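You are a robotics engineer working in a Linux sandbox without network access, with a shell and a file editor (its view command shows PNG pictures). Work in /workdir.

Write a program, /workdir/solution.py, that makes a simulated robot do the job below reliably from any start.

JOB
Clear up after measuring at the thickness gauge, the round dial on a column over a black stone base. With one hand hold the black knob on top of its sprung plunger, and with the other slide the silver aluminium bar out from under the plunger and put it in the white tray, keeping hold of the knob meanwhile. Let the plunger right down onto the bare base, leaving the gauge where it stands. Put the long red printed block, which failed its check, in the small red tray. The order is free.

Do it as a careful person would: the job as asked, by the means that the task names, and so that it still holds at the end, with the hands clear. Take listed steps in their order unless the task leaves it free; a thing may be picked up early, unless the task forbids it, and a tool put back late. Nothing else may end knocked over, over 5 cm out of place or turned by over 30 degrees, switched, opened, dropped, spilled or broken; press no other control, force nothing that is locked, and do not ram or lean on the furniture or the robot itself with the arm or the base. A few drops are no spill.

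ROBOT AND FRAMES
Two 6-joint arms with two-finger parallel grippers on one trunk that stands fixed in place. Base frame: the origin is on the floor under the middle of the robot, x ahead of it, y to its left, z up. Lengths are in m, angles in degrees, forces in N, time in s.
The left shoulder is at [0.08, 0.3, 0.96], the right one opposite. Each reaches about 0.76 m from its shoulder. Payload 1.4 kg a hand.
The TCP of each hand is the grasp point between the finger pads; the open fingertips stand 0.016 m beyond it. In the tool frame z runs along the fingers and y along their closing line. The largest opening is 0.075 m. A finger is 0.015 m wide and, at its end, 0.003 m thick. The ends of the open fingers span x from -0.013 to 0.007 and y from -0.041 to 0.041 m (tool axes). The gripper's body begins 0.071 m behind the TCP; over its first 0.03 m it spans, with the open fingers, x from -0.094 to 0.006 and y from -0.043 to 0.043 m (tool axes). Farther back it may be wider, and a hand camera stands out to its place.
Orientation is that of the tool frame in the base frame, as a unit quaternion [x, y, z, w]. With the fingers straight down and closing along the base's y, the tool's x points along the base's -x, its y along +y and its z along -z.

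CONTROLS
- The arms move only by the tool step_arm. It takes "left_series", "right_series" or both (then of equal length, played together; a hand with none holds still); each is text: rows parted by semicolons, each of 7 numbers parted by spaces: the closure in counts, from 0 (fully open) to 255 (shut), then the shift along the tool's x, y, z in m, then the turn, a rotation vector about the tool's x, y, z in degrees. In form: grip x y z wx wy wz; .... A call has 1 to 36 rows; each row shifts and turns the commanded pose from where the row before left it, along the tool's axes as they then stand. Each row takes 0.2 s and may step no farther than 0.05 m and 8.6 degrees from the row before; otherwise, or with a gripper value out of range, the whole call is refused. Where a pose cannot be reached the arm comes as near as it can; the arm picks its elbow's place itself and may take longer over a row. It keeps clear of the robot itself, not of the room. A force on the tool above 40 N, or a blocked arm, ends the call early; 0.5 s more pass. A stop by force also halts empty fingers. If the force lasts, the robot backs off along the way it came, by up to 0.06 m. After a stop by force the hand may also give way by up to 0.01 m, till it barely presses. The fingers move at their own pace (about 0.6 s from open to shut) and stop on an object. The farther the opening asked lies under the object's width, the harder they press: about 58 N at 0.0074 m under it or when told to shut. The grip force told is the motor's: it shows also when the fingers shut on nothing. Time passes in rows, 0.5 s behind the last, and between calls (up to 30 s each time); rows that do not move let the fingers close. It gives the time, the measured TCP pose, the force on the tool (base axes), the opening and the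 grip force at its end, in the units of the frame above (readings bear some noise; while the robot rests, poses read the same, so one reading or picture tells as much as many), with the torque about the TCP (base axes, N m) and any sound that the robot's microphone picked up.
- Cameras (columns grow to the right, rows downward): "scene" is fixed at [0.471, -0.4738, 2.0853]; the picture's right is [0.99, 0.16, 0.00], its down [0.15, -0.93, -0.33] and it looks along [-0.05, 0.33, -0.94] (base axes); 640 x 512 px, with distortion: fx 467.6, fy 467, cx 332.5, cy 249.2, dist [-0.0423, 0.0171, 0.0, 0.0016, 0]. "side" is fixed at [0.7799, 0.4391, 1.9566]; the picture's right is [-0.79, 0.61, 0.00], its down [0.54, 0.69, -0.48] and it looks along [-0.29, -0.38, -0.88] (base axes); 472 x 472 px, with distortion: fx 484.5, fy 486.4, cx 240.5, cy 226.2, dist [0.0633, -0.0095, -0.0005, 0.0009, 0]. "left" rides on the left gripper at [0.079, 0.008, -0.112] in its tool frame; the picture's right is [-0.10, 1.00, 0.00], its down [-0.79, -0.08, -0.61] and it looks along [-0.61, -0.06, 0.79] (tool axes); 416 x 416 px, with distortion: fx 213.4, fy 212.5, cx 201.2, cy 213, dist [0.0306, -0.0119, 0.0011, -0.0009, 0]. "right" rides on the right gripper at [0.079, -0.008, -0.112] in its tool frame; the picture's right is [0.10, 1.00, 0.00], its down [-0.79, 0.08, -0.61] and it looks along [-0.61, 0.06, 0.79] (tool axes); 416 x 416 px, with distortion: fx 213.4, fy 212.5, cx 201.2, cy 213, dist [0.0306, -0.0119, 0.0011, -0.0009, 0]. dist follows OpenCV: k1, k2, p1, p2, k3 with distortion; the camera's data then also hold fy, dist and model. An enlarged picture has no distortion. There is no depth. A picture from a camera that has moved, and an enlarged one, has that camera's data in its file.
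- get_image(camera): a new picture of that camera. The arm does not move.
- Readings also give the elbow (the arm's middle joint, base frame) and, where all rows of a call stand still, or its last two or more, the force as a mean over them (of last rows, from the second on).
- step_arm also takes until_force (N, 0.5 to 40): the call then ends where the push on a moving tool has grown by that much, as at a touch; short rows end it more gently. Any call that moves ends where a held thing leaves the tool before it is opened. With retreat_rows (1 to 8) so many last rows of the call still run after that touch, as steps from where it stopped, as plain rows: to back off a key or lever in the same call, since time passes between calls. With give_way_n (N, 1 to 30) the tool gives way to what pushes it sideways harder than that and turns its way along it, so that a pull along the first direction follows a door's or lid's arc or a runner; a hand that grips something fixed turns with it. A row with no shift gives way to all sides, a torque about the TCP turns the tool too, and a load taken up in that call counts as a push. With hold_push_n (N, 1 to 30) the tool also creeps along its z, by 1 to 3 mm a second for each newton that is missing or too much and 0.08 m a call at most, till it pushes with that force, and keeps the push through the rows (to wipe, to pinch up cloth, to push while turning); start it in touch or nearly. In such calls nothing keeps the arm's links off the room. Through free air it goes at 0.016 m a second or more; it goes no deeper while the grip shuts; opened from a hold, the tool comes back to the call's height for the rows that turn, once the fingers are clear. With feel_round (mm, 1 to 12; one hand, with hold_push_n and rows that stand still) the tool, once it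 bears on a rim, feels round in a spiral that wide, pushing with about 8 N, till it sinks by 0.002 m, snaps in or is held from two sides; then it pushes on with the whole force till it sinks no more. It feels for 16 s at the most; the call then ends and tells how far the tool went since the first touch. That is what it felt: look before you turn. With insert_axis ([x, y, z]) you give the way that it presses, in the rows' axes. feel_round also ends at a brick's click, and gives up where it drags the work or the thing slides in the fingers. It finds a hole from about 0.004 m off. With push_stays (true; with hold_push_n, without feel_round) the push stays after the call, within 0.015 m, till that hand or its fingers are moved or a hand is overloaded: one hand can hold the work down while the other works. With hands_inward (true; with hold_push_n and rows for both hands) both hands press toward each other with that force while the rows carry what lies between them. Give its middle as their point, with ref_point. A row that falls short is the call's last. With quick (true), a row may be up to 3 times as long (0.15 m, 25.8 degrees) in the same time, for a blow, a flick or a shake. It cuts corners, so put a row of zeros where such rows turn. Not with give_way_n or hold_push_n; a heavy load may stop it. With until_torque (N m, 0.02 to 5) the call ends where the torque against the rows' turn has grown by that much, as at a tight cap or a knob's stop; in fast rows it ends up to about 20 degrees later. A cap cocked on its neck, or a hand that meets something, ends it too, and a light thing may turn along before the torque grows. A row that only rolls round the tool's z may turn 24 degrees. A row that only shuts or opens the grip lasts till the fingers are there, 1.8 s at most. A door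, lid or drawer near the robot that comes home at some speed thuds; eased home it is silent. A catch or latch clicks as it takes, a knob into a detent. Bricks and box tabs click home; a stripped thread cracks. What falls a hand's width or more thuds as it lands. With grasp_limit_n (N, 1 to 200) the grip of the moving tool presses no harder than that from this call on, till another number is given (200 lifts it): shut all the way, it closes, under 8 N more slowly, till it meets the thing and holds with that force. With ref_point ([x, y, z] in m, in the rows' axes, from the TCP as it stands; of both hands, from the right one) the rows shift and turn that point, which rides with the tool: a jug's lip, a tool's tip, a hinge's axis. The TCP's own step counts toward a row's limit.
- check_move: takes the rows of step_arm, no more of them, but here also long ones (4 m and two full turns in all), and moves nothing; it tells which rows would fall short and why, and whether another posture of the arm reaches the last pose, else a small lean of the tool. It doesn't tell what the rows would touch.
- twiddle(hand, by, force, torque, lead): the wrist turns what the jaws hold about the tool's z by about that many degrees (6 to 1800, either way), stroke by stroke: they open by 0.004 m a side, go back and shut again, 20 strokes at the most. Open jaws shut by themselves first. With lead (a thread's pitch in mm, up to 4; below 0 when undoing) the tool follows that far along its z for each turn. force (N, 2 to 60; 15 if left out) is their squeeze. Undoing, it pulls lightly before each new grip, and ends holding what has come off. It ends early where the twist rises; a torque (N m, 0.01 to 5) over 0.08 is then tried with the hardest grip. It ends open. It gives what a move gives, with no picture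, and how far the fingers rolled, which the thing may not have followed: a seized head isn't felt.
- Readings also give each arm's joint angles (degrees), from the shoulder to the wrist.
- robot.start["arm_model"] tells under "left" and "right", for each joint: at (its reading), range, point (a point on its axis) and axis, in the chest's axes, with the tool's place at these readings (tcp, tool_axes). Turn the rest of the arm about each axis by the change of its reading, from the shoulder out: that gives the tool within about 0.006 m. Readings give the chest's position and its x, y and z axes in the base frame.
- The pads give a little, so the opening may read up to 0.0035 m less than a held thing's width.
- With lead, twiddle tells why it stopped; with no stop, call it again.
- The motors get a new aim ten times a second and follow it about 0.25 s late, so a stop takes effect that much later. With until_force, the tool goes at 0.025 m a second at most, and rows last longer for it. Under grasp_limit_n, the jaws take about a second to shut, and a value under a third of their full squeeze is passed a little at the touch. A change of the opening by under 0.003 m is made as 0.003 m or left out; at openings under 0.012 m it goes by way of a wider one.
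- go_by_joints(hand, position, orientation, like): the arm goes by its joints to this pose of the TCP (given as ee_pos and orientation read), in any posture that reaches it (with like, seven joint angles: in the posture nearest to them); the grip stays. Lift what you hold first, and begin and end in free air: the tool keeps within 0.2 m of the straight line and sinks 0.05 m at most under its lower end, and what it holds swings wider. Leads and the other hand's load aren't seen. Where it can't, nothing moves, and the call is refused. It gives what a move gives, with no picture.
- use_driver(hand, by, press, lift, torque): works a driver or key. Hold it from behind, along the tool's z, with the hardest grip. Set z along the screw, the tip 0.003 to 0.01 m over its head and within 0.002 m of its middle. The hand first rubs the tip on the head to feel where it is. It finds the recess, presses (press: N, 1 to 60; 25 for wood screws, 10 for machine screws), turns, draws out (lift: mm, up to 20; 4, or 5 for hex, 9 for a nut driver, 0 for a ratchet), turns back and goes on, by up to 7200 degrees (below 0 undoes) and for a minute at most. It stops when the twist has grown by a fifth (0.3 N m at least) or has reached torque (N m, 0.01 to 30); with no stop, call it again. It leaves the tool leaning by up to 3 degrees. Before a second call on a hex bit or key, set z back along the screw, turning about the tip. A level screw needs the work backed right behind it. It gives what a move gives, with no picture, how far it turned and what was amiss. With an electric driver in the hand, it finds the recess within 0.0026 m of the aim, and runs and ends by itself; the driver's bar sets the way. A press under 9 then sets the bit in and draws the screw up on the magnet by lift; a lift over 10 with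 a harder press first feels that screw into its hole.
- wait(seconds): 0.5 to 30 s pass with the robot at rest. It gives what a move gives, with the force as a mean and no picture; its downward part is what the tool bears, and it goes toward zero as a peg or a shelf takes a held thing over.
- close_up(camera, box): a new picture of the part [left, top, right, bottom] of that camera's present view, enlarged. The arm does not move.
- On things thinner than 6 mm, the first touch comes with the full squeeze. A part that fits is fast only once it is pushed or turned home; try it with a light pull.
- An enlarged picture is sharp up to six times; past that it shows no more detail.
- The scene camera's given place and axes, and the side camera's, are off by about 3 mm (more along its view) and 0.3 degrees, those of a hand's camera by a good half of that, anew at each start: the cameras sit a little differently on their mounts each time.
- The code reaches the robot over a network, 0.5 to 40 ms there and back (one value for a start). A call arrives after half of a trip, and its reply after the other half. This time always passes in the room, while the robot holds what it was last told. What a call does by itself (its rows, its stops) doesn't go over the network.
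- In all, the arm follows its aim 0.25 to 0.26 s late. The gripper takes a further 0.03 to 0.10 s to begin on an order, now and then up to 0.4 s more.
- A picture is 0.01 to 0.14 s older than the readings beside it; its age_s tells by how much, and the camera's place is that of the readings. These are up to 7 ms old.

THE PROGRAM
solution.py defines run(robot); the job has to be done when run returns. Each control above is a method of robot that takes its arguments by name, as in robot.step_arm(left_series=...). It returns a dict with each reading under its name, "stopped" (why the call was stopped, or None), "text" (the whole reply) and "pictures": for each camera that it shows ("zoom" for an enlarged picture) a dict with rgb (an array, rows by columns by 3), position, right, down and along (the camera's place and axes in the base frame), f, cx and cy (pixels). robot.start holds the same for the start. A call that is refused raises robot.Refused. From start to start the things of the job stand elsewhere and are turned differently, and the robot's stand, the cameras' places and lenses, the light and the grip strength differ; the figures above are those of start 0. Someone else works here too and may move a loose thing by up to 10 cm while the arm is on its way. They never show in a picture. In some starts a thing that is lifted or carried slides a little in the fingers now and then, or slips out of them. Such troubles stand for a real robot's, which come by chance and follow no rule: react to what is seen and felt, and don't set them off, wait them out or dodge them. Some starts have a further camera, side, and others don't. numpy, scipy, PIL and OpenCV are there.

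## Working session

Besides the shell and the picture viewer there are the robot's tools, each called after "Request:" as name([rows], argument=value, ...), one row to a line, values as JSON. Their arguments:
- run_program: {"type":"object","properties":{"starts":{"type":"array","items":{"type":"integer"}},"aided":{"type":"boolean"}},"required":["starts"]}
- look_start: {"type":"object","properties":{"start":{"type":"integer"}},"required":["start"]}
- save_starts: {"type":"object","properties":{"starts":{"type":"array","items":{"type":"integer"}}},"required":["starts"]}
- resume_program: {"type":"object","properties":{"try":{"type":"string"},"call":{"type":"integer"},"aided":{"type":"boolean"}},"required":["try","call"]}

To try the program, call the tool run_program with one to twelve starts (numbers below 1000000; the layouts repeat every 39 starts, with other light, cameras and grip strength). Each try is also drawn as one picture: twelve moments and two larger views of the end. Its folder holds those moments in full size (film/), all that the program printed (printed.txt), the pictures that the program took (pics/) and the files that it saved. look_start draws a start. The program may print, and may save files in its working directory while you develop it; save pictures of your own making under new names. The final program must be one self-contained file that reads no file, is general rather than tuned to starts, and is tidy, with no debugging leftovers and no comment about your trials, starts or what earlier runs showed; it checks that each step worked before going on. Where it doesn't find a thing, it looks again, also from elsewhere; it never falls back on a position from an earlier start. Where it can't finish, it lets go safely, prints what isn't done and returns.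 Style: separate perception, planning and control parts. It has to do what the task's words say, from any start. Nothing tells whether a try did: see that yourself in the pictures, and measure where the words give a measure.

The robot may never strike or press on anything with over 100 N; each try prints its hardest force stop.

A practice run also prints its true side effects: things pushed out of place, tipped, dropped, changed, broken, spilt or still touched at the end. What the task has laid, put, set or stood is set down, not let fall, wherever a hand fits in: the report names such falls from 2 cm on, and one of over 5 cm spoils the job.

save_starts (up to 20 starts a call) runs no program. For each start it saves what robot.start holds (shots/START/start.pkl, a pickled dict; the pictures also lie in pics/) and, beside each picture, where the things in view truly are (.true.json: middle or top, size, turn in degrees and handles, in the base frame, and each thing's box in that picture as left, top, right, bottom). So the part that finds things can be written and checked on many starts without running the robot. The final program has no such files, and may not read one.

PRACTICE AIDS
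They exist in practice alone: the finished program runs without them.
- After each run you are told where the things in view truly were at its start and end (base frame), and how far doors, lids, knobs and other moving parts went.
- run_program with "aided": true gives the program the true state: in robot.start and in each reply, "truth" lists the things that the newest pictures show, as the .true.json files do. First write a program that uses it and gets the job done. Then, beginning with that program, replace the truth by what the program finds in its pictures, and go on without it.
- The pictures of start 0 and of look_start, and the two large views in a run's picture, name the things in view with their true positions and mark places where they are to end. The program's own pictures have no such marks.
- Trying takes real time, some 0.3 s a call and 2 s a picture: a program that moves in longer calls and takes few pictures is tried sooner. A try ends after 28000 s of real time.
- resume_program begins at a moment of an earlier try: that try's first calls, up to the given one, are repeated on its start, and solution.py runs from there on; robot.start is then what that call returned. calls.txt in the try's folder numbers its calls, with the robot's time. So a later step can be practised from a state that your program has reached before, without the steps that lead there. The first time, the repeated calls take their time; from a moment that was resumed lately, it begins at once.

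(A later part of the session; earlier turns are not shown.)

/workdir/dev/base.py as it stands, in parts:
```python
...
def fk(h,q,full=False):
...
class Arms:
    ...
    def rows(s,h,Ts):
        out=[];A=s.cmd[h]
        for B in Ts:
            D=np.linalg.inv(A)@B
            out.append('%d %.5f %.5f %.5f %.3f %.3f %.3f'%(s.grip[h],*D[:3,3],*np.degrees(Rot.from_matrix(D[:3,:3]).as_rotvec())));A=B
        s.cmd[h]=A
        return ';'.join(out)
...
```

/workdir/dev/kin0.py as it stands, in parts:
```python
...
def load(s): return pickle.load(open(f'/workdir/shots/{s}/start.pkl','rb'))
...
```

Request:
run_program(starts=[1], aided=true)

```text
start 1: the program crashed; ended at 33 s after 29 calls; force stops 0; side effects: none; picture: runs/004_start1/film.png
truly, at the start (base frame, m): thickness gauge lifting knob middle [0.547, 0.03, 1.087], slid to 0.0195 (shut 0.0, open 0.04); profile offcut middle [0.552, 0.04, 0.91], turned -90.0 degrees; flake tray middle [0.576, 0.287, 0.88], turned 107.0 degrees; rough printed block middle [0.62, -0.092, 0.872], turned -135.0 degrees; red parts tray middle [0.727, -0.277, 0.873], turned -67.0 degrees; thickness gauge zero button middle [0.53, 0.03, 1.003], slid to -0.0 (shut 0.0, open 0.003); thickness gauge middle [0.58, 0.03, 0.975], turned -90.0 degrees; assembly bench prints drawer middle [0.696, -0.42, 0.745], slid to 0.0 (shut 0.0, open 0.33); assembly bench fittings drawer middle [0.696, 0.13, 0.745], slid to 0.0 (shut 0.0, open 0.33); thickness gauge power switch middle [0.61, 0.03, 1.037], turned to -12.0 degrees (shut -12.0, open 12.0); printed gear middle [0.81, 0.32, 0.869], turned -90.0 degrees; battery cell middle [0.815, -0.41, 0.869], turned -90.0 degrees; ribbon roll middle [0.83, -0.29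, 0.881], turned -90.0 degrees; printed knob middle [0.8, -0.12, 0.871], turned -90.0 degrees; ribbon roll middle [0.83, -0.2, 0.881], turned -90.0 degrees; printed housing middle [0.83, 0.41, 0.869], turned -90.0 degrees
truly, at the end (base frame, m): thickness gauge lifting knob middle [0.547, 0.03, 1.087], slid to 0.0195 (shut 0.0, open 0.04); profile offcut middle [0.552, 0.04, 0.91], turned -90.0 degrees; flake tray middle [0.576, 0.287, 0.88], turned 107.0 degrees; rough printed block middle [0.62, -0.092, 0.872], turned -135.0 degrees; red parts tray middle [0.727, -0.277, 0.873], turned -67.0 degrees; thickness gauge zero button middle [0.53, 0.03, 1.003], slid to -0.0 (shut 0.0, open 0.003); thickness gauge middle [0.58, 0.03, 0.975], turned -90.0 degrees; thickness gauge power switch middle [0.61, 0.03, 1.037], turned to -12.0 degrees (shut -12.0, open 12.0)
truly, parts that move: thickness gauge lifting knob slides from 0 (shut) to 40 (open) mm: 19.5 at the start, 19.5 to 19.5 on the way, 19.5 at the end; thickness gauge zero button slides from 0 (shut) to 3 (open) mm: -0 at the start, -0 to -0 on the way, -0 at the end; assembly bench prints drawer slides from 0 (shut) to 330 (open) mm: 0 at the start, 0 to 0 on the way, 0 at the end; assembly bench fittings drawer slides from 0 (shut) to 330 (open) mm: 0 at the start, 0 to 0 on the way, 0 at the end; thickness gauge power switch turns from -12 (shut) to 12 (open) degrees: -12 at the start, -12 to -12 on the way, -12 at the end; first printed roller bearing slides from 0 (shut) to 6 (open) mm: 0 at the start, 0 to 0 on the way, 0 at the end; second printed roller bearing slides from 0 (shut) to 6 (open) mm: 0 at the start, 0 to 0 on the way, 0 at the end; first printed housing brass insert slides from 0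 (shut) to 6 (open) mm: 0 at the start, 0 to 0 on the way, 0 at the end
  89.9 -89.5] dq [ 0.1 -0.2  0.1  0.2 -0.1  0.5] F [-4.6, -0.5, -3.0]
[37.2423  0.4753 88.4076 21.265  96.8034  2.4887]
knob right t 26.3 err [-1.  -4.6 -1.7 -0.2  0.5 -0. ] q [36.7 -0.1 88.9 21.8 96.2  2.5] dq [-0.5 -0.6  0.5  0.5 -0.6  0. ] F [-4.5, -3.8, -4.9]
[36.2019 11.9583 80.3889 17.7611 95.8265  2.1285]
knob right t 27.3 err [-3.4 -3.3 -0.9 -0.2  0.7 -0.3] q [36.2 11.3 80.8 18.7 96.   2.4] dq [-0.  -0.7  0.4  0.9  0.2  0.3] F [-4.9, -2.5, -3.6]
[35.6609 34.2478 31.8274 59.0565 94.6347  3.2541]
knob right t 28.5 err [-0.6  0.7  6.5  0.3 -1.   0.2] q [35.8 33.8 31.7 58.7 94.6  2.9] dq [ 0.1 -0.4 -0.1 -0.4 -0.  -0.4] F [4.4, 3.2, 3.4]
[25.3431  8.9125 94.8687 -2.8013 65.742  -4.5575]
knob right t 30.0 err [ 1.6  2.8 -2.3 -0.5  0.9 -0.2] q [25.7  9.8 93.4 -1.2 66.3 -4.5] dq [ 0.4  0.9 -1.5  1.6  0.6  0.1] F [5.8, 3.3, 3.1]
  r = _umath_linalg.det(a, signature=signature)
Traceback (most recent call last):
  File "solution.py", line 93, in run
    A.joint('left',ik('left',pose(tool(-90,40),B+[-0.05,0.15,0.13])))
    ~~~~~~~^^^^^^^^^^^^^^^^^^^^^^^^^^^^^^^^^^^^^^^^^^^^^^^^^^^^^^^^^^
  File "solution.py", line 55, in joint
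    d=np.array([diff(a,b) for a,b in zip(Ts,Ts[1:])])
                ~~~~^^^^^
  File "solution.py", line 35, in diff
    def diff(A,B): return np.r_[(B[:3,3]-A[:3,3])*1000,np.degrees(Rot.from_matrix(B[:3,:3]@A[:3,:3].T).as_rotvec())]
                                                                  ~~~~~~~~~~~~~~~^^^^^^^^^^^^^^^^^^^^^
  File "scipy/spatial/transform/_rotation.pyx", line 1159, in scipy.spatial.transform._rotation.Rotation.from_matrix
numpy.linalg.LinAlgError: SVD did not converge
```

```bash
cd /workdir; head -24 runs/004_start1/printed.txt | cut -c1-190; ls runs/004_start1/pics/*zoom.png; cat > dev/mont.py <<'E'
import cv2,sys,numpy as np
out,cols,size=sys.argv[1],int(sys.argv[2]),int(sys.argv[3]);ims=[]
for f in sys.argv[4:]:
    im=cv2.imread(f);s=size/max(im.shape[:2]);im=cv2.resize(im,None,fx=s,fy=s,interpolation=cv2.INTER_CUBIC if s>1 else cv2.INTER_AREA)
    im=np.pad(im,((0,size-im.shape[0]),(0,size-im.shape[1]),(0,0)));cv2.putText(im,f.split('/')[-1][:-4],(4,16),0,0.5,(255,0,255),1);ims.append(im)
while len(ims)%cols: ims.append(np.zeros_like(ims[0]))
cv2.imwrite(out,np.vstack([np.hstack(ims[i:i+cols]) for i in range(0,len(ims),cols)]))
E
python3 dev/mont.py view/a.png 3 600 $(ls runs/004_start1/pics/*zoom.png | head -6); python3 dev/mont.py view/b.png 4 416 $(ls runs/004_start1/pics/*zoom.png | tail -4)
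```

```text
left [ 0.1219 -0.0631  0.1082  0.0432 -0.0997 -0.073 ]
still left t 0.8 err [ 0.  -0.2  0.   0.   0.   0. ] q [ 0.4 26.7 93.3 60.1 90.3 -0.2] dq [ 0.1  0.1 -0.1  0.1 -0.   0. ] F [1.1, -0.6, -0.2]
still left t 1.5 err [ 0.  -0.2  0.   0.   0.   0. ] q [ 0.4 26.7 93.3 60.1 90.3 -0.2] dq [ 0.1  0.1 -0.1  0.1 -0.   0. ] F [-1.0, 0.6, -0.3]
home left t 3.0 err [ 0.6 -0.6  2.3  0.2 -0.2 -0.2] q [  0.2 -15.  109.5  55.2  90.1  -0.1] dq [ 0.2  0.  -0.5  0.2  0.1 -0.1] F [1.2, -1.6, 0.3]
still left t 3.7 err [ 0.6 -0.7  2.3  0.2 -0.2 -0.2] q [  0.2 -15.  109.5  55.2  90.1  -0.1] dq [ 0.2  0.  -0.5  0.2  0.1 -0.1] F [0.4, -1.2, 1.2]
still left t 4.4 err [ 0.5 -0.7  2.3  0.2 -0.2 -0.2] q [  0.2 -15.  109.5  55.2  90.1  -0.1] dq [ 0.2  0.  -0.5  0.2  0.1 -0.1] F [1.3, -1.1, 1.3]
right [ 0.0377  0.0155 -0.0786 -0.0281 -0.0445  0.0005]
still right t 5.1 err [ 0.1 -0.2  0.1  0.   0.   0. ] q [-0.2 26.8 93.2 59.7 90.2 -0.2] dq [-0.   0.  -0.1  0.1 -0.  -0. ] F [-0.5, -0.4, 0.8]
still right t 5.8 err [ 0.1 -0.2  0.1  0.   0.   0. ] q [-0.2 26.8 93.2 59.7 90.2 -0.2] dq [-0.   0.  -0.1  0.1 -0.  -0. ] F [0.7, -1.1, 0.1]
home right t 7.4 err [ 0.2 -1.1  1.5  0.   0.2  0. ] q [ -0.2 -14.7 109.4  55.5  89.9  -0.2] dq [-0.2  0.3 -0.6  0.5 -0.1 -0.2] F [2.6, -0.3, 2.4]
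still right t 8.1 err [ 0.2 -1.2  1.5  0.   0.2 -0.1] q [ -0.3 -14.7 109.4  55.5  89.9  -0.2] dq [-0.3  0.3 -0.6  0.5 -0.1 -0.2] F [2.1, 0.7, 1.8]
still right t 8.8 err [ 0.2 -1.2  1.4  0.   0.2 -0.1] q [ -0.3 -14.8 109.4  55.5  89.9  -0.2] dq [-0.3  0.2 -0.6  0.5 -0.1 -0.2] F [1.6, -0.3, 2.1]
geo left t 11.1 err [-2.8 -1.9 -3.3  0.1  0.8 -0.2] q [ 0.2  4.7 95.4  0.7 90.  -0.1] dq [ 0.2 -0.3  0.4  0.7  0.  -0.1] F [-1.3, 1.0, 0.3]
geo left t 14.3 err [-1.4 -1.5  0.2  0.2  0.  -0.2] q [ 0.1  4.8 95.1  0.1 90.  89.8] dq [ 0.1 -0.2  0.1  0.1  0.  -0.2] F [-3.1, -0.7, -1.5]
geo left t 20.1 err [-1.  -1.4 -0.1 -0.5  0.2 -0.1] q [  0.1   4.8  95.1   0.2  89.9 -89.5] dq [ 0.1 -0.2  0.1  0.2 -0.1  0.5] F [-4.6, -0.5, -3.0]
[37.2423  0.4753 88.4076 21.265  96.8034  2.4887]
knob right t 26.3 err [-1.  -4.6 -1.7 -0.2  0.5 -0. ] q [36.7 -0.1 88.9 21.8 96.2  2.5] dq [-0.5 -0.6  0.5  0.5 -0.6  0. ] F [-4.5, -3.8, -4.9]
[36.2019 11.9583 80.3889 17.7611 95.8265  2.1285]
knob right t 27.3 err [-3.4 -3.3 -0.9 -0.2  0.7 -0.3] q [36.2 11.3 80.8 18.7 96.   2.4] dq [-0.  -0.7  0.4  0.9  0.2  0.3] F [-4.9, -2.5, -3.6]
[35.6609 34.2478 31.8274 59.0565 94.6347  3.2541]
knob right t 28.5 err [-0.6  0.7  6.5  0.3 -1.   0.2] q [35.8 33.8 31.7 58.7 94.6  2.9] dq [ 0.1 -0.4 -0.1 -0.4 -0.  -0.4] F [4.4, 3.2, 3.4]
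[25.3431  8.9125 94.8687 -2.8013 65.742  -4.5575]
knob right t 30.0 err [ 1.6  2.8 -2.3 -0.5  0.9 -0.2] q [25.7  9.8 93.4 -1.2 66.3 -4.5] dq [ 0.4  0.9 -1.5  1.6  0.6  0.1] F [5.8, 3.3, 3.1]
numpy/linalg/_linalg.py:2431: RuntimeWarning: invalid value encountered in det
runs/004_start1/pics/014_zoom.png
runs/004_start1/pics/015_zoom.png
runs/004_start1/pics/017_zoom.png
runs/004_start1/pics/018_zoom.png
runs/004_start1/pics/021_zoom.png
runs/004_start1/pics/022_zoom.png
runs/004_start1/pics/026_zoom.png
runs/004_start1/pics/028_zoom.png
runs/004_start1/pics/030_zoom.png
runs/004_start1/pics/032_zoom.png
```

View /workdir/view/a.png

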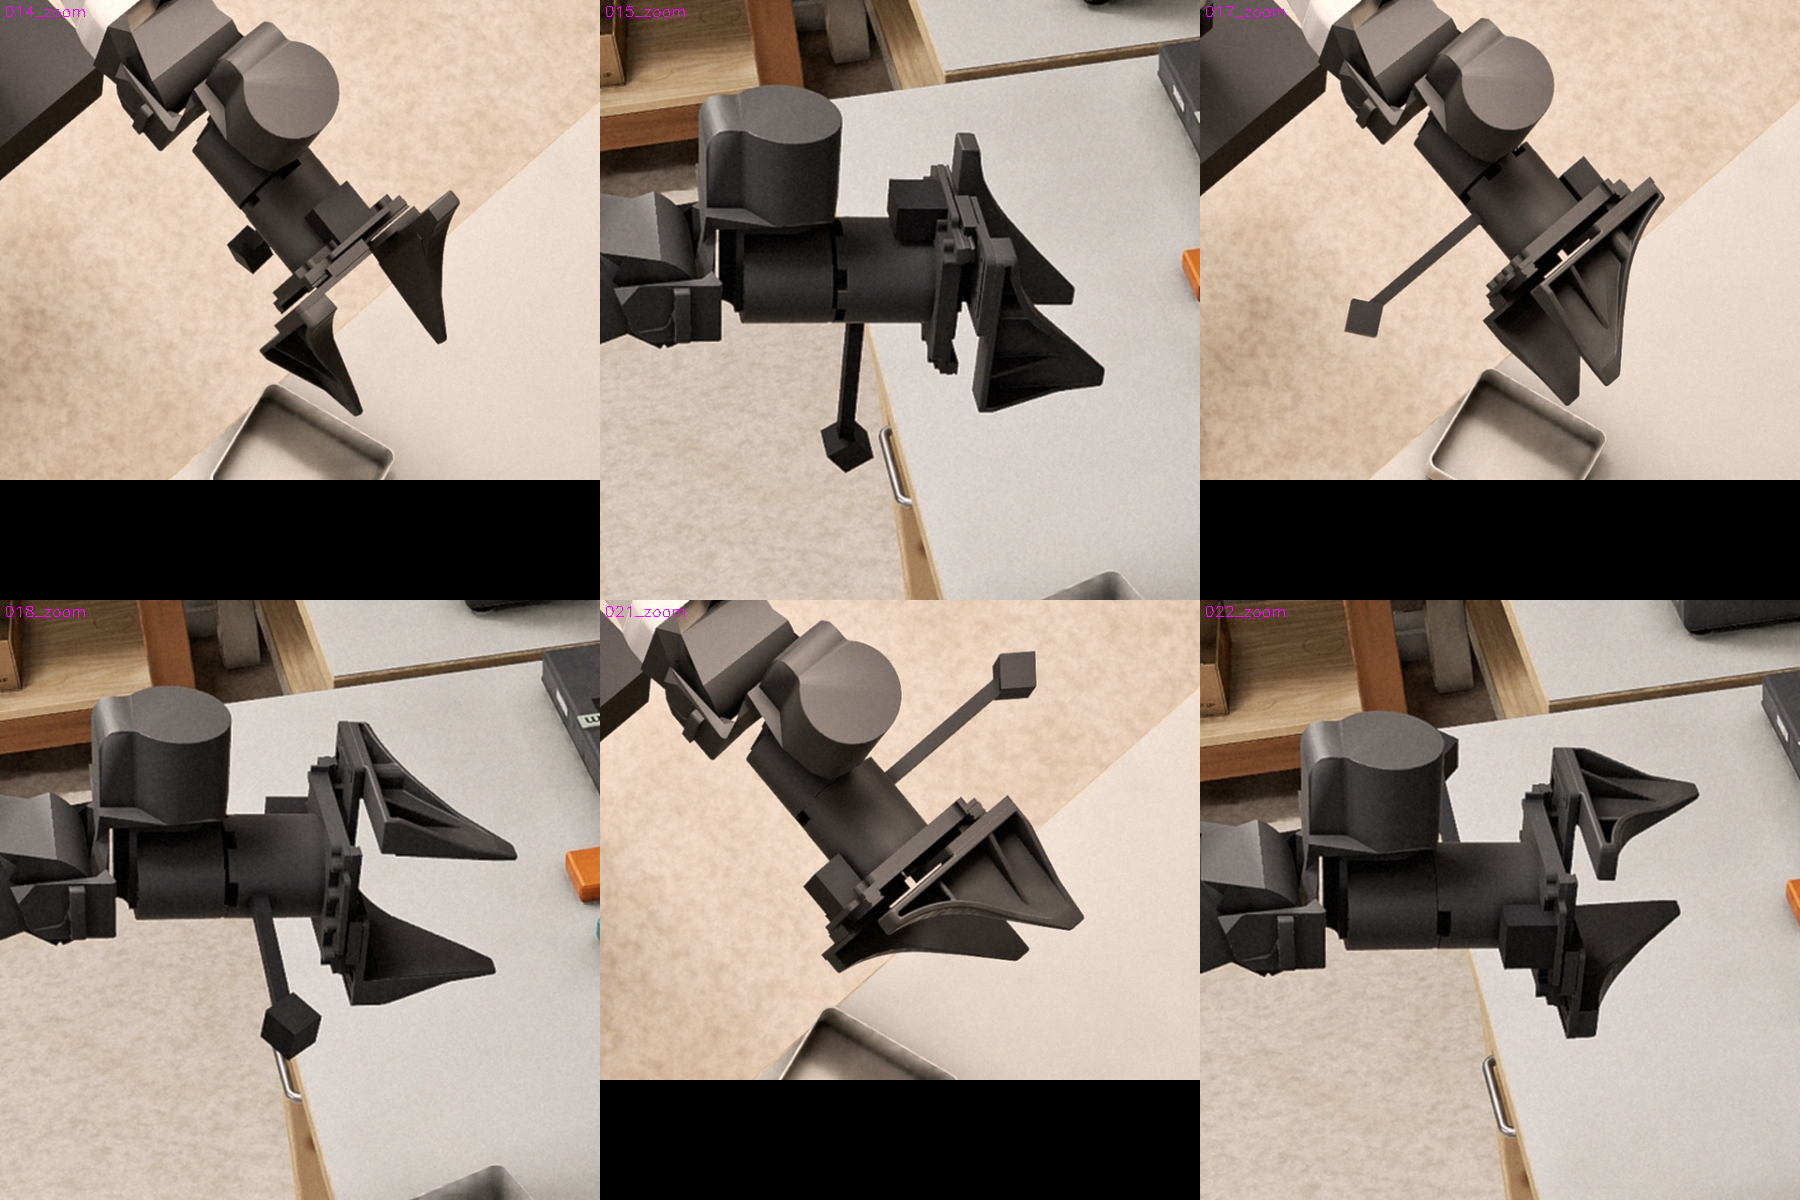

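View /workdir/view/b.png

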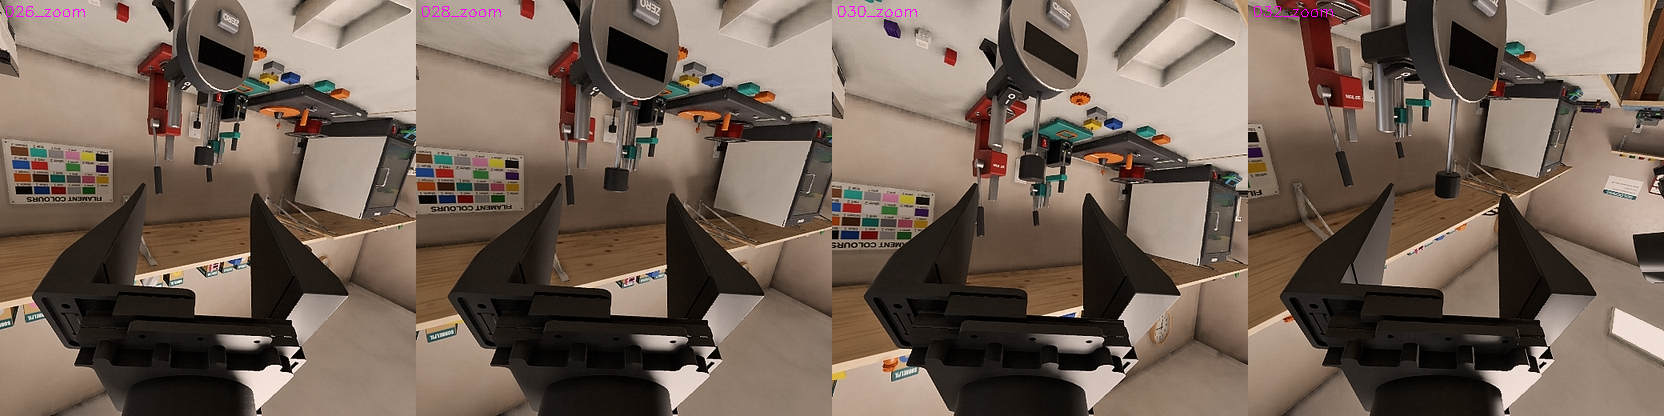

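```bash
cd /workdir/dev; cat > tri.py <<'E'
from base import *
def cam(f):
    c=json.load(open(f));return {k:(np.array(v) if isinstance(v,list) else v) for k,v in c.items()}
def ray(c,u,v):
    d=c['along']+(u-c['cx'])/c['f']*c['right']+(v-c['cy'])/c['f']*c['down'];return c['position'],d/np.linalg.norm(d)
def tri(*rs):
    A=sum(np.eye(3)-np.outer(d,d) for o,d in rs);b=sum((np.eye(3)-np.outer(d,d))@o for o,d in rs);X=np.linalg.solve(A,b)
    return X,max(np.linalg.norm(np.cross(X-o,d)) for o,d in rs)
if __name__=='__main__':
    D='../runs/004_start1/pics/'
    def R(n,u,v):
        off={14:(0,0),15:(600,0),17:(1200,0),18:(0,600),21:(600,600),22:(1200,600)}[n];s=(640 if n in(14,17,21) else 472)/600
        return ray(cam(D+f'0{n}_zoom.json'),(u-off[0])*s,(v-off[1])*s)
    def show(name,q,*rs):
        X,e=tri(*rs);print(name,np.round((np.linalg.inv(fk('left',q))@np.r_[X,1])[:3]*1000,1),round(e*1000,1))
    q=[0.2,4.7,95.4,0.7,90,-0.1]
    show('tipA',q,R(14,360,412),R(15,1103,375));show('tipB',q,R(14,443,340),R(15,1073,296))
    show('top A',q,R(14,322,303),R(15,1000,242));show('top B',q,R(14,450,198),R(15,966,136))
    show('outer low A',q,R(14,262,350),R(15,978,406))
    show('motor5 top',q,R(14,291,90),R(15,790,114))
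    show('cam',q,R(14,250,248),R(15,847,448))
    q=[0.1,4.8,95.1,0.1,90,89.8]
    show('cam',q,R(17,1363,318),R(18,291,1025));show('tipU',q,R(17,1613,381),R(18,515,856));show('tipL',q,R(17,1572,400),R(18,494,966))
    show('corner',q,R(17,1533,289),R(18,385,825));show('-x corner',q,R(17,1657,187),R(18,350,724))
    show('motor5 top',q,R(17,1506,84),R(18,180,715))
    q=[0.1,4.8,95.1,0.2,89.9,-89.5]
    show('tipU',q,R(21,1077,923),R(22,1697,793));show('tipL',q,R(21,1023,955),R(22,1678,908));show('corner',q,R(21,1007,798),R(22,1555,749));show('corner2',q,R(21,1020,812),R(22,1577,749));show('-x',q,R(21,893,920),R(22,1606,852))
    T=fk('left',q);Ti=np.linalg.inv(T)
    for uv in[(1083,918),(1070,930),(1062,868),(1042,828),(1007,797),(888,915),(900,927),(935,914),(975,911),(1005,912),(1035,921),(1000,663),(1035,652),(1035,692),(1003,697),(748,757),(872,758),(815,843),(922,823),(805,887),(830,858)]:
        o,d=R(21,*uv);o=(Ti@np.r_[o,1])[:3];d=Ti[:3,:3]@d
        y=0.04*np.sign(o[1]) if uv[1]>790 and uv[0]>880 and uv!=(922,823) else 0
        print(uv,np.round((o+d*(y-o[1])/d[1])*1000))
E
python3 tri.py
```

```text
tipA [  9.7 -32.6  12.6] 3.7
tipB [10.5 46.6 13. ] 3.7
top A [-86.2 -44.8 -65.3] 3.3
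top B [-84.1  63.1 -62.5] 3.2
outer low A [ 13.2 -56.8 -65.4] 5.2
motor5 top [-127.1    4.4 -172.3] 2.6
cam [ 102.    17.1 -124.3] 3.3
cam [  83.2   18.3 -127.1] 4.0
tipU [ -4.9 -26.9  12.1] 3.9
tipL [-3.8 47.9 12. ] 3.8
corner [  8.7 -54.6 -68.8] 4.2
-x corner [-99.5 -50.1 -66.2] 4.3
motor5 top [ -47.4  -83.3 -172.6] 2.5
tipU [ 7.9 28.5 12.2] 3.4
tipL [  7.7 -48.8  13.2] 4.2
corner [ 10.1  51.9 -72.9] 4.0
corner2 [ 10.3  52.4 -61.1] 3.2
-x [-88.   49.  -63.2] 4.8
(1083, 918) [ 5. 40. 14.]
(1070, 930) [-6. 40. 14.]
(1062, 868) [ 15.  40. -17.]
(1042, 828) [ 20.  40. -42.]
(1007, 797) [ 16.  40. -69.]
(888, 915) [-86.  40. -63.]
(900, 927) [-85.  40. -53.]
(935, 914) [-64.  40. -45.]
(975, 911) [-44.  40. -31.]
(1005, 912) [-30.  40. -19.]
(1035, 921) [-19.  40.  -3.]
(1000, 663) [  89.    0. -134.]
(1035, 652) [ 111.   -0. -125.]
(1035, 692) [  95.    0. -107.]
(1003, 697) [  77.    0. -117.]
(748, 757) [ -74.    0. -189.]
(872, 758) [ -14.    0. -140.]
(815, 843) [ -76.    0. -123.]
(922, 823) [-15.   0. -90.]
(805, 887) [ -98.    0. -107.]
(830, 858) [ -74.    0. -111.]
```

```bash
cd /workdir/dev; cat > g1.py <<'E'
from tri import *
D='../runs/003_start4/pics/'
c1=cam(D+'001_zoom.json');c2=cam(D+'002_zoom.json')
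r1=lambda u,v:ray(c1,u/2+64,v/2);r2=lambda u,v:ray(c2,(u-1024)*472/1024,v*472/1024)
G=np.array([0.58,-0.32,0.86])
def sh(n,a,b):
    X,e=tri(r1(*a),r2(*b));print(n,np.round((X-G)*1000,1),round(e*1000,1))
sh('base back-left',(272,493),(1288,738));sh('front-left',(456,868),(1829,793)) 
sh('base back-left?',(272,493),(1394,925));sh('front right',(733,746),(1702,622))
sh('knob top',(586,420),(1626,160));sh('col top',(450,244),(1369,341));sh('rod in dial',(569,521),(1632,357));sh('foot',(543,676),(1641,690))
sh('arm back left top',(392,315),(1357,540));sh('col base',(436,492),(1403,808))
sh('bar end top back',(346,716),(1680,824))
print(c1['f'],c2['f'],np.linalg.norm(c1['position']-G-[0,0,0.27]),np.linalg.norm(c2['position']-G-[-0.03,0,0.27]))
for n,w,c,s,P in(('knob',70,c2,472/1024,[-0.033,0,0.27]),('col',58,c2,472/1024,[0.055,0,0.23]),('rod',13,c2,472/1024,[-0.033,0,0.23]),('foot',28,c2,472/1024,[-0.033,0,0.06]),('dial',250,c1,0.5,[-0.04,0,0.16])):
    print(n,w*s/c['f']*((G+P-c['position'])@c['along']))
E
python3 g1.py
```

```text
base back-left [82.7 48.  96.4] 24.4
front-left [-76.5  56.9  39.1] 3.3
base back-left? [80.5 55.2 38.1] 4.2
front right [-76.8 -52.6  35.9] 3.5
knob top [-31.4  -0.4 269.9] 3.2
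col top [ 57.5   0.3 227. ] 3.9
rod in dial [-31.5   0.4 195.9] 2.9
foot [-31.    1.4  58.6] 3.0
arm back left top [ 70.7  13.4 163.1] 4.5
col base [57.   0.  36.1] 3.3
bar end top back [-15.4  70.7  58.3] 3.5
1839.2 1670.3 1.1128717356461169 1.1413696903282478
knob 0.02202554658734584
col 0.0181000657951603
rod 0.004167848024353784
foot 0.009685313846127943
dial 0.08125053963679861
```

```bash
mkdir -p /workdir/dev/src; cd /workdir/dev/src; cat > 10_geometry.py <<'E'
import itertools

import cv2
import numpy as np
from scipy.spatial.transform import Rotation

# ======================================================================================
# Geometry: poses, solids and the shapes of the things
# ======================================================================================

BENCH = 0.86                       # height of the bench top
X, Y, Z = np.eye(3)


def turn(axis, degrees):
    """Rotation matrix about a unit axis."""
    return cv2.Rodrigues(np.radians(degrees) * np.asarray(axis, float))[0]


def pose(rotation=np.eye(3), place=(0, 0, 0)):
    T = np.eye(4)
    T[:3, :3], T[:3, 3] = rotation, place
    return T


def standing(x, y, yaw, z=BENCH):
    return pose(turn(Z, yaw), (x, y, z))


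def inverse(T):
    return pose(T[:3, :3].T, -T[:3, :3].T @ T[:3, 3])


def apply(T, points):
    return np.asarray(points) @ T[:3, :3].T + T[:3, 3]


def shifted(T, shift):
    return pose(T[:3, :3], T[:3, 3] + shift)


def yaw_of(T):
    return np.degrees(np.arctan2(T[1, 0], T[0, 0]))


def difference(A, B):
    """The shift (m) and the rotation vector (degrees) that lead from A to B, in base axes."""
    spin = Rotation.from_matrix(B[:3, :3] @ A[:3, :3].T).as_rotvec()
    return B[:3, 3] - A[:3, 3], np.degrees(spin)


def apart(A, B):
    shift, spin = difference(A, B)
    return np.linalg.norm(shift), np.linalg.norm(spin)


def moved(T, shift, spin):
    return pose(turn(spin, 1) @ T[:3, :3], T[:3, 3] + shift)


def between(A, B, share):
    shift, spin = difference(A, B)
    return moved(A, share * shift, share * spin)


def along_line(a, b, spacing):
    """Evenly spread points on a line, each with the line's direction."""
    a, b = np.asarray(a, float), np.asarray(b, float)
    length = np.linalg.norm(b - a)
    count = max(1, int(length / spacing))
    points = a + np.outer((np.arange(count) + 0.5) / count, b - a)
    return np.hstack([points, np.tile((b - a) / length, (count, 1))])


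def along_outline(half_x, half_y, radius, z, spacing):
    """Points and directions round a level rectangle with rounded corners (or a circle)."""
    samples = []
    cx, cy = half_x - radius, half_y - radius
    centres = np.array([(cx, cy, z), (-cx, cy, z), (-cx, -cy, z), (cx, -cy, z)])
    count = max(1, int(radius * np.pi / 2 / spacing))
    for k in range(4):
        angle = (k + (np.arange(count) + 0.5) / count) * np.pi / 2
        out = np.stack([np.cos(angle), np.sin(angle), 0 * angle], 1)
        samples.append(np.hstack([centres[k] + radius * out, np.cross(Z, out)]))
        side = radius * turn(Z, 90 * (k + 1))[:, 0]
        a, b = centres[k] + side, centres[(k + 1) % 4] + side
        if np.linalg.norm(b - a) > spacing:
            samples.append(along_line(a, b, spacing))
    return np.vstack(samples)


class Box:
    """A box, given by its extents in the frame of its thing."""

    def __init__(self, x, y, z, drawn=True):
        extent = np.array([x, y, z], float)
        self.frame = pose(place=extent.mean(1))
        self.half = (extent[:, 1] - extent[:, 0]) / 2
        self.drawn = drawn

    def corners(self):
        return apply(self.frame, self.half * list(itertools.product((-1, 1), repeat=3)))

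    def excess(self, p):
        return np.abs(p) - self.half

    def distance(self, points):
        over = self.excess(apply(inverse(self.frame), points))
        return np.linalg.norm(np.maximum(over, 0), axis=1) + np.minimum(over.max(1), 0)

    def passage(self, eye, rays, half):
        """Where rays from the eye enter and leave, as shares of their length."""
        a, b = (-half - eye) / rays, (half - eye) / rays
        return np.minimum(a, b).max(1), np.maximum(a, b).min(1)

    def hides(self, eye, points):
        to_own = inverse(self.frame)
        eye = apply(to_own, eye)
        rays = apply(to_own, points) - eye + 1e-9
        enter, leave = self.passage(eye, rays, np.maximum(self.half - 0.0003, 0.0002))
        return (enter < leave) & (enter < 1) & (leave > 0)

    def own_edges(self, eye, spacing):
        lines = []
        for axis in range(3):
            for signs in itertools.product((-1, 1), repeat=2):
                middle = np.insert(signs, axis, 0) * self.half
                reach = np.eye(3)[axis] * max(self.half[axis] - 0.0015, 0.0005)
                lines.append(along_line(middle - reach, middle + reach, spacing))
        return np.vstack(lines)

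    def edges(self, eye, spacing):
        own = self.own_edges(apply(inverse(self.frame), eye), spacing)
        return np.hstack([apply(self.frame, own[:, :3]), own[:, 3:] @ self.frame[:3, :3].T])


class Cylinder(Box):
    """A cylinder, upright unless it is given another rotation."""

    def __init__(self, centre, radius, length, rotation=np.eye(3)):
        self.frame = pose(rotation, centre)
        self.half = np.array([radius, radius, length / 2])
        self.drawn = True

    def excess(self, p):
        return np.stack([np.hypot(p[:, 0], p[:, 1]), np.abs(p[:, 2])], 1) - self.half[1:]

    def passage(self, eye, rays, half):
        enter, leave = super().passage(eye, rays, half)
        a, b = (rays[:, :2] ** 2).sum(1), rays[:, :2] @ eye[:2]
        root = np.sqrt(np.maximum(b * b - a * (eye[:2] @ eye[:2] - half[0] ** 2), 0))
        return np.maximum(enter, (-b - root) / a), np.minimum(leave, (-b + root) / a)

    def own_edges(self, eye, spacing):
        radius, _, end = self.half
        lines = [along_outline(radius, radius, radius, z, spacing) for z in (-end, end)]
        away = np.hypot(eye[0], eye[1])
        if away > radius:
            for sign in (-1, 1):
                angle = np.arctan2(eye[1], eye[0]) + sign * np.arccos(radius / away)
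                at = radius * np.array([np.cos(angle), np.sin(angle), 0])
                lines.append(along_line(at - end * Z, at + end * Z, spacing))
        return np.vstack(lines)


class Thing:
    """Solids and further visible outlines, with a pose whose origin is the middle of the foot."""

    def __init__(self, name, size, solids, outlines=()):
        self.name, self.size = name, np.array(size)
        self.solids, self.outlines = solids, outlines
        self.pose = None

    def at(self, T):
        other = Thing(self.name, self.size, self.solids, self.outlines)
        other.pose = T
        return other

    @property
    def middle(self):
        return apply(self.pose, self.size[2] / 2 * Z)

    def corners(self):
        return apply(self.pose, np.vstack([solid.corners() for solid in self.solids]))

    def distance(self, points):
        own = apply(inverse(self.pose), points)
        return np.min([solid.distance(own) for solid in self.solids], axis=0)

    def hides(self, eye, points):
        to_own = inverse(self.pose)
        eye, own = apply(to_own, eye), apply(to_own, points)
        return np.any([solid.hides(eye, own) for solid in self.solids], axis=0)

    def edges(self, eye, spacing):
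        """Points on all edges that could show from the eye, and the edges' directions there."""
        eye = apply(inverse(self.pose), eye)
        own = np.vstack([solid.edges(eye, spacing) for solid in self.solids if solid.drawn]
                        + [along_outline(*outline, spacing) for outline in self.outlines])
        return apply(self.pose, own[:, :3]), own[:, 3:] @ self.pose[:3, :3].T


def cuboid(name, length, width, height):
    box = Box((-length / 2, length / 2), (-width / 2, width / 2), (0, height))
    return Thing(name, (length, width, height), [box])


def tray(name, length, width, height, wall, floor, rounding):
    a, b = length / 2, width / 2
    solids = [Box((-a + wall, a - wall), (-b + wall, b - wall), (0, floor), False)]
    for sign in (-1, 1):
        straight_a, straight_b = a - rounding / 2, b - rounding / 2
        solids.append(Box(sorted((sign * a, sign * (a - wall))), (-straight_b, straight_b), (0, height), False))
        solids.append(Box((-straight_a, straight_a), sorted((sign * b, sign * (b - wall))), (0, height), False))
    inner = (a - wall, b - wall, rounding - wall)
    outlines = [(a, b, rounding, height), (*inner, height), (a, b, rounding, 0.0005), (*inner, floor)]
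    thing = Thing(name, (length, width, height), solids, outlines)
    return thing


# The gauge's x points from the dial's face to the column. Its plunger is a thing of its
# own, with the origin under the foot.
STONE = 0.04                       # height of the gauge's base
PLUNGER_X = -0.033
KNOB_HEIGHT = 0.2045               # of the knob's middle over the plunger's foot
KNOB_WIDTH = 0.022
PLUNGER_TRAVEL = 0.04
GAUGE = Thing("gauge", (0.16, 0.11, 0.23), [
    Box((-0.08, 0.08), (-0.055, 0.055), (0, STONE)),
    Cylinder((0.055, 0, 0.135), 0.009, 0.19),
    Box((-0.02, 0.069), (-0.014, 0.014), (0.148, 0.17)),
    Box((0.014, 0.046), (-0.011, 0.011), (0.17, 0.183), False),
    Cylinder((-0.034, 0, 0.16), 0.04, 0.028, turn(Y, 90))])
PLUNGER = Thing("plunger", (KNOB_WIDTH, KNOB_WIDTH, 0.214), [
    Cylinder((0, 0, 0.0015), 0.005, 0.003),
    Cylinder((0, 0, 0.1), 0.002, 0.192),
    Cylinder((0, 0, KNOB_HEIGHT), KNOB_WIDTH / 2, 0.019)])
BAR = cuboid("bar", 0.12, 0.02, 0.02)
BLOCK = cuboid("block", 0.07, 0.04, 0.025)
TRAY_WALL, TRAY_FLOOR = 0.002, 0.002
WHITE_TRAY = tray("white tray", 0.13, 0.11, 0.04, TRAY_WALL, TRAY_FLOOR, 0.01)
RED_TRAY = tray("red tray", 0.08, 0.056, 0.026, TRAY_WALL, TRAY_FLOOR, 0.005)


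E
cat > 20_picture.py <<'E'
# ======================================================================================
# Perception: pictures, and fitting the shapes to the edges in them
# ======================================================================================

FAINT = 0.012                      # slope of log brightness per pixel that half counts as an edge


def sample(image, uv):
    """Bilinear values of an image at a two-dimensional array of pixel positions."""
    return cv2.remap(image, uv.astype(np.float32), None, cv2.INTER_LINEAR)


class Picture:
    """An undistorted picture with its camera."""

    def __init__(self, data):
        self.rgb = np.asarray(data["rgb"])
        self.eye = np.array(data["position"], float)
        self.axes = np.array([data["right"], data["down"], data["along"]], float)
        self.f = data["f"]
        self.centre = np.array([data["cx"], data["cy"]]) - 0.5
        self.size = np.array(self.rgb.shape[1::-1])
        self.covered = np.zeros(self.rgb.shape[:2], np.uint8)
        self._slopes, self._fields = None, {}

    def depth(self, points):
        return (points - self.eye) @ self.axes[2]

    def project(self, points):
        own = (points - self.eye) @ self.axes.T
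        return self.centre + self.f * own[..., :2] / np.maximum(own[..., 2:], 0.01)

    def on_level(self, uv, z):
        """The points at height z that show at these pixels."""
        uv = np.asarray(uv, float)
        rays = (uv - self.centre) / self.f @ self.axes[:2] + self.axes[2]
        return self.eye + rays * (z - self.eye[2]) / rays[..., 2:]

    def fill(self, mask, points, value=1):
        """Paints the convex hull of some points."""
        hull = cv2.convexHull(np.round(self.project(points)).astype(np.int32))
        cv2.fillConvexPoly(mask, hull, value)

    def shows(self, points, border=3):
        """Which points lie in the picture and are not covered by the robot."""
        uv = np.round(self.project(points)).astype(int)
        inside = (uv >= border).all(1) & (uv < self.size - border).all(1) & (self.depth(points) > 0.02)
        uv = np.clip(uv, 0, self.size - 1)
        return inside & (self.covered[uv[:, 1], uv[:, 0]] == 0)

    @property
    def slopes(self):
        """Slopes of each colour's log brightness along the columns and along the rows."""
        if self._slopes is None:
            level = cv2.GaussianBlur(np.log(self.rgb.astype(np.float32) + 25), (0, 0), 0.8)
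            self._slopes = [cv2.Sobel(level, -1, 1 - k, k, scale=0.125) for k in (0, 1)]
        return self._slopes

    def edge_field(self, blur):
        """Thinned edges as blurred vectors of doubled angle; plain texture averages out in it."""
        if not self._fields:
            gx, gy = self.slopes
            doubled = np.dstack([(gx * gx - gy * gy).mean(2), (2 * gx * gy).mean(2)])
            doubled = cv2.GaussianBlur(doubled, (0, 0), 0.7)
            power = np.linalg.norm(doubled, axis=2) + 1e-12
            angle = np.arctan2(doubled[..., 1], doubled[..., 0]) / 2
            grid = np.dstack(np.meshgrid(*map(np.arange, self.size)))
            across = np.dstack([np.cos(angle), np.sin(angle)])
            crest = (power >= sample(power, grid + across)) & (power >= sample(power, grid - across))
            self._fields[0] = doubled * (crest / (power + FAINT ** 2))[..., None]
        if blur not in self._fields:
            self._fields[blur] = cv2.GaussianBlur(self._fields[0], (0, 0), blur) * np.float32(2.5 * blur)
        return self._fields[blur]

    def edges_across(self, uv, normals, reach):
        """Offsets and strengths (0 to 1) of the edges that cross short lines along the normals."""
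        offsets = np.arange(-reach, reach + 0.1, 0.5)
        tangents = normals[:, ::-1] * (1, -1)
        line = uv[:, None] + offsets[:, None] * normals[:, None]
        gx, gy = (sum(sample(g, line + k * tangents[:, None]) for k in (-1.5, 0, 1.5)) / 3 for g in self.slopes)
        nx, ny = normals[:, 0, None, None], normals[:, 1, None, None]
        across = np.sqrt(((gx * nx + gy * ny) ** 2).mean(2))
        lengthwise = np.sqrt(((gx * ny - gy * nx) ** 2).mean(2))
        before, here, after = across[:, :-2], across[:, 1:-1], across[:, 2:]
        power = np.maximum(here - 1.5 * lengthwise[:, 1:-1], 0) ** 2
        strength = power / (power + FAINT ** 2) * ((here >= before) & (here > after))
        fine = 0.25 * (after - before) / np.maximum(2 * here - before - after, 1e-9)
        return offsets[1:-1] + np.clip(fine, -0.25, 0.25), strength


class Freedom:
    """A way in which some of the fitted things may move: along an axis, or about it if a
    pivot is given. The spread (m or degrees) is how far they are expected to."""

    def __init__(self, members, axis, spread, pivot=None):
        self.members, self.axis, self.spread, self.pivot = list(members), np.array(axis, float), spread, pivot

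    def motion(self, amount):
        if self.pivot is None:
            return pose(place=self.axis * amount * self.spread)
        rotation = turn(self.axis, amount * self.spread)
        return pose(rotation, self.pivot - rotation @ self.pivot)


def sliding(members, pivot, spread, spread_yaw):
    """The freedoms of things that lie on a level surface."""
    return [Freedom(members, Z, spread_yaw, pivot), Freedom(members, X, spread), Freedom(members, Y, spread)]


def floating(members, pivot, spread, spread_turn):
    return ([Freedom(members, axis, spread_turn, pivot) for axis in (X, Y, Z)]
            + [Freedom(members, axis, spread) for axis in (X, Y, Z)])


class Fit:
    """Moves things within their freedoms until their edges lie on those of a picture.
    Afterwards .things holds them as found and .support tells for each which share of its
    visible edges the picture bears out."""

    def __init__(self, picture, things, freedoms, blockers=()):
        self.picture, self.start, self.freedoms, self.blockers = picture, things, freedoms, list(blockers)
        self.amounts = np.zeros(len(freedoms))
        self.things, self.score = things, 0.0
        self.support, self.seen = np.zeros(len(things)), np.zeros(len(things), int)

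    def placed(self, amounts):
        poses = [thing.pose for thing in self.start]
        for freedom, amount in zip(self.freedoms, amounts):
            motion = freedom.motion(amount)
            for k in freedom.members:
                poses[k] = motion @ poses[k]
        return [thing.at(T) for thing, T in zip(self.start, poses)]

    def linearised(self, amounts, spacing):
        """Visible edge points: pixel, normal, owner, and the pixel's change with each amount."""
        picture, things = self.picture, self.placed(amounts)
        parts = [thing.edges(picture.eye, spacing * max(picture.depth(thing.middle), 0.08) / picture.f)
                 for thing in things]
        points, directions = (np.vstack(column) for column in zip(*parts))
        owner = np.repeat(np.arange(len(things)), [len(part[0]) for part in parts])
        uv = picture.project(points)
        tangents = (picture.project(points + 1e-4 * directions) - uv) * (picture.depth(points) / picture.f)[:, None]
        length = np.linalg.norm(tangents, axis=1)
        keep = picture.shows(points) & (length > 0.25e-4)
        for thing in things + self.blockers:
            keep[keep] = ~thing.hides(picture.eye, points[keep])
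        points, uv, owner = points[keep], uv[keep], owner[keep]
        normals = (tangents[keep] / length[keep, None])[:, ::-1] * (1, -1)
        change = np.zeros((len(uv), 2, len(amounts)))
        for k, step in enumerate(0.01 * np.eye(len(amounts))):
            motions = np.array([b.pose @ inverse(a.pose) for a, b in zip(things, self.placed(amounts + step))])[owner]
            nudged = np.einsum("nij,nj->ni", motions[:, :3, :3], points) + motions[:, :3, 3]
            change[:, :, k] = (picture.project(nudged) - uv) / 0.01
        return uv, normals, owner, change

    def guesses(self, count):
        """The best few amounts from a random search that narrows over ever sharper edges."""
        uv, normals, _, change = self.linearised(self.amounts, 7)
        if len(uv) < 10:
            return []
        random = np.random.default_rng(0)
        pick = random.permutation(len(uv))[:220]
        uv, normals, change = uv[pick], normals[pick], change[pick]
        doubled = np.stack([normals[:, 0] ** 2 - normals[:, 1] ** 2, 2 * normals[:, 0] * normals[:, 1]], 1)
        across = np.einsum("ni,nik->nk", normals, change)
        stiffness, ways = np.linalg.eigh(across.T @ across / len(uv))
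        pixels = np.sqrt(np.maximum(stiffness, 1e-9))
        flat = change.reshape(-1, len(self.amounts)).T.astype(np.float32)

        def rate(amounts, blur):
            at = uv.astype(np.float32) + (amounts.astype(np.float32) @ flat).reshape(len(amounts), -1, 2)
            value = np.einsum("mni,ni->m", sample(self.picture.edge_field(blur), at), doubled) / len(uv)
            return value - 0.004 * (amounts ** 2).sum(1)

        def best(amounts, blur, most):
            order = amounts[np.argsort(-rate(amounts, blur))[:1500]]
            kept = []
            while len(order) and len(kept) < most:
                kept.append(order[0])
                order = order[np.linalg.norm((order - order[0]) @ ways * pixels, axis=1) > blur]
            return np.array(kept)

        blurs = [blur for blur in (8, 5, 3, 2, 1.5) if blur <= max(pixels.max() / 2, 2)]
        kept = best(1.3 * random.standard_normal((8000, len(self.amounts))), blurs[0], 80)
        for blur, most in zip(np.repeat(blurs, 2), itertools.chain((60, 40, 30), itertools.repeat(20))):
            steps = random.standard_normal((4000, len(self.amounts))) * np.minimum(0.6 * blur / pixels, 0.6)
            kept = best(np.vstack([kept, kept[np.arange(4000) % len(kept)] + steps @ ways.T]), blur, most)
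        return kept[:count]

    def refined(self, amounts, widths):
        """Draws the edges onto the picture's, counting those within a narrowing width."""
        for width in widths:
            uv, normals, owner, change = self.linearised(amounts, 4)
            if len(uv) < 10:
                return amounts, -1.0, self.support, self.seen
            offsets, strength = self.picture.edges_across(uv, normals, np.ceil(3 * width + 1))
            across = np.einsum("ni,nik->nk", normals, change)
            step = np.zeros(len(amounts))
            for _ in range(4):
                near = strength * np.exp(-0.5 * ((offsets - (across @ step)[:, None]) / width) ** 2)
                total = near.sum(1)
                aim = (near * offsets).sum(1) / (total + 1e-9)
                weighted = across.T * (total / (total + 0.25)) * 0.1 / width ** 2
                step = np.linalg.solve(weighted @ across + np.eye(len(step)), weighted @ aim - amounts)
            amounts = amounts + step
        found = near.max(1)
        seen = np.bincount(owner, minlength=len(self.start))
        support = np.bincount(owner, found, len(self.start)) / np.maximum(seen, 1)
        return amounts, found.sum() / (len(found) + 10) - 0.003 * amounts @ amounts, support, seen

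    def solve(self, tries=5):
        results = [self.refined(guess, (3, 2, 1.3)) for guess in [self.amounts, *self.guesses(tries)]]
        best = max(results, key=lambda result: result[1])[0]
        self.amounts, self.score, self.support, self.seen = self.refined(best, (1.3, 1.0, 1.0))
        self.things = self.placed(self.amounts)
        return self


E
cd ..; cat > dbg.py <<'E'
import sys,json,glob,pickle,time,os
import numpy as np,cv2
np.set_printoptions(precision=4,suppress=True,linewidth=170)
def source(upto='99'):
    return ''.join(open(f).read() for f in sorted(glob.glob('/workdir/dev/src/*.py')) if os.path.basename(f)[:2]<=upto)
exec(compile(source(),'solution_src','exec'),globals())
def loadpic(f):
    f=f.rsplit('.',1)[0] if f.endswith(('.png','.json')) else f
    d=json.load(open(f+'.json'));d['rgb']=cv2.imread(f+'.png')[:,:,::-1].copy();return Picture(d)
def draw(pic,things,blockers=(),scale=2,im=None,col=(0,255,0)):
    if im is None:
        im=pic.rgb[:,:,::-1].copy();im[pic.covered>0]=(im[pic.covered>0]*0.7+np.array([70,30,0])).astype(np.uint8)
        im=cv2.resize(im,None,fx=scale,fy=scale,interpolation=cv2.INTER_CUBIC)
    if things:
        uv=Fit(pic,things,[],blockers).linearised(np.zeros(0),4)[0]
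        for u,v in (uv+0.5)*scale-0.5: cv2.circle(im,(int(round(u*16)),int(round(v*16))),int(8*scale),col,-1,cv2.LINE_AA,4)
    return im
def grid(ims,cols,out,size=None):
    if size: ims=[cv2.resize(i,None,fx=size/max(i.shape[:2]),fy=size/max(i.shape[:2]),interpolation=cv2.INTER_AREA) for i in ims]
    h=max(i.shape[0] for i in ims);w=max(i.shape[1] for i in ims)
    ims=[np.pad(i,((0,h-i.shape[0]),(0,w-i.shape[1]),(0,0))) for i in ims]
    while len(ims)%cols: ims.append(np.zeros_like(ims[0]))
    cv2.imwrite(out,np.vstack([np.hstack(ims[i:i+cols]) for i in range(0,len(ims),cols)]))
def shot_truth(s):
    T={}
    for f in glob.glob(f'/workdir/shots/{s%39}/pics/*.true.json'):
        for t in json.load(open(f))['things']: T[t['name']]=t
    return T
def true_things(T):
    b=T['profile offcut'];k=T['thickness gauge lifting knob'];yaw=b['yaw']+90
    g=np.array(k['centre'])-turn(Z,yaw)@[PLUNGER_X,0,0] if 'thickness gauge' not in T else T['thickness gauge']['centre']
    G=standing(g[0],g[1],yaw)
    o={'gauge':GAUGE.at(G),'plunger':PLUNGER.at(G@pose(place=(PLUNGER_X,0,STONE+k['now']))),'bar':BAR.at(standing(*b['centre'][:2],b['yaw'],b['foot_top_z'][0]))}
    for n,th,dy in(('flake tray',WHITE_TRAY,90),('rough printed block',BLOCK,90),('red parts tray',RED_TRAY,0)):
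        o[th.name]=th.at(standing(*T[n]['centre'][:2],T[n]['yaw']+dy))
    return o
E
cat > t1.py <<'E'
from dbg import *
ims=[]
for s,f in((4,'003_start4/pics/001_zoom'),(4,'003_start4/pics/002_zoom'),(1,'004_start1/pics/030_zoom'),(1,'004_start1/pics/032_zoom')):
    p=loadpic('../runs/'+f);o=true_things(shot_truth(s));th=[o['gauge'],o['plunger'],o['bar']]
    t=time.time()
    if s==4: fr=floating([0,1,2],o['gauge'].middle,0.008,0.5)
    else: fr=floating([0,1,2],p.eye+0.137*p.axes[2],0.008,3.5)
    F=Fit(p,th,fr).solve();print(time.time()-t,F.amounts*[f.spread for f in fr],F.score,F.support,F.seen)
    im=draw(p,F.things);ims.append(im[:,128:1152] if im.shape[1]>1100 else im)
grid(ims,2,'../view/a.png')
E
python3 t1.py
```

```text
1.0533998012542725 [ 0.2375 -0.0536 -0.2153  0.0071 -0.0027 -0.0085] 0.6164471652180369 [0.6402 0.6474 0.5764] [602 103 128]
0.7622604370117188 [ 0.8437 -0.226  -0.0466 -0.0032 -0.0056 -0.0103] 0.6121647172522765 [0.634  0.6732 0.607 ] [653 122 139]
0.6654436588287354 [ 2.4681 -1.7725 -0.3984  0.0051  0.0039  0.0034] 0.6024370843806442 [0.6664 0.5504 0.    ] [161  61   0]
0.5182695388793945 [ 3.2064 -3.5658  0.2597 -0.0026 -0.0005  0.0082] 0.5379690666734279 [0.5252 0.6642 0.    ] [200  84   0]
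```

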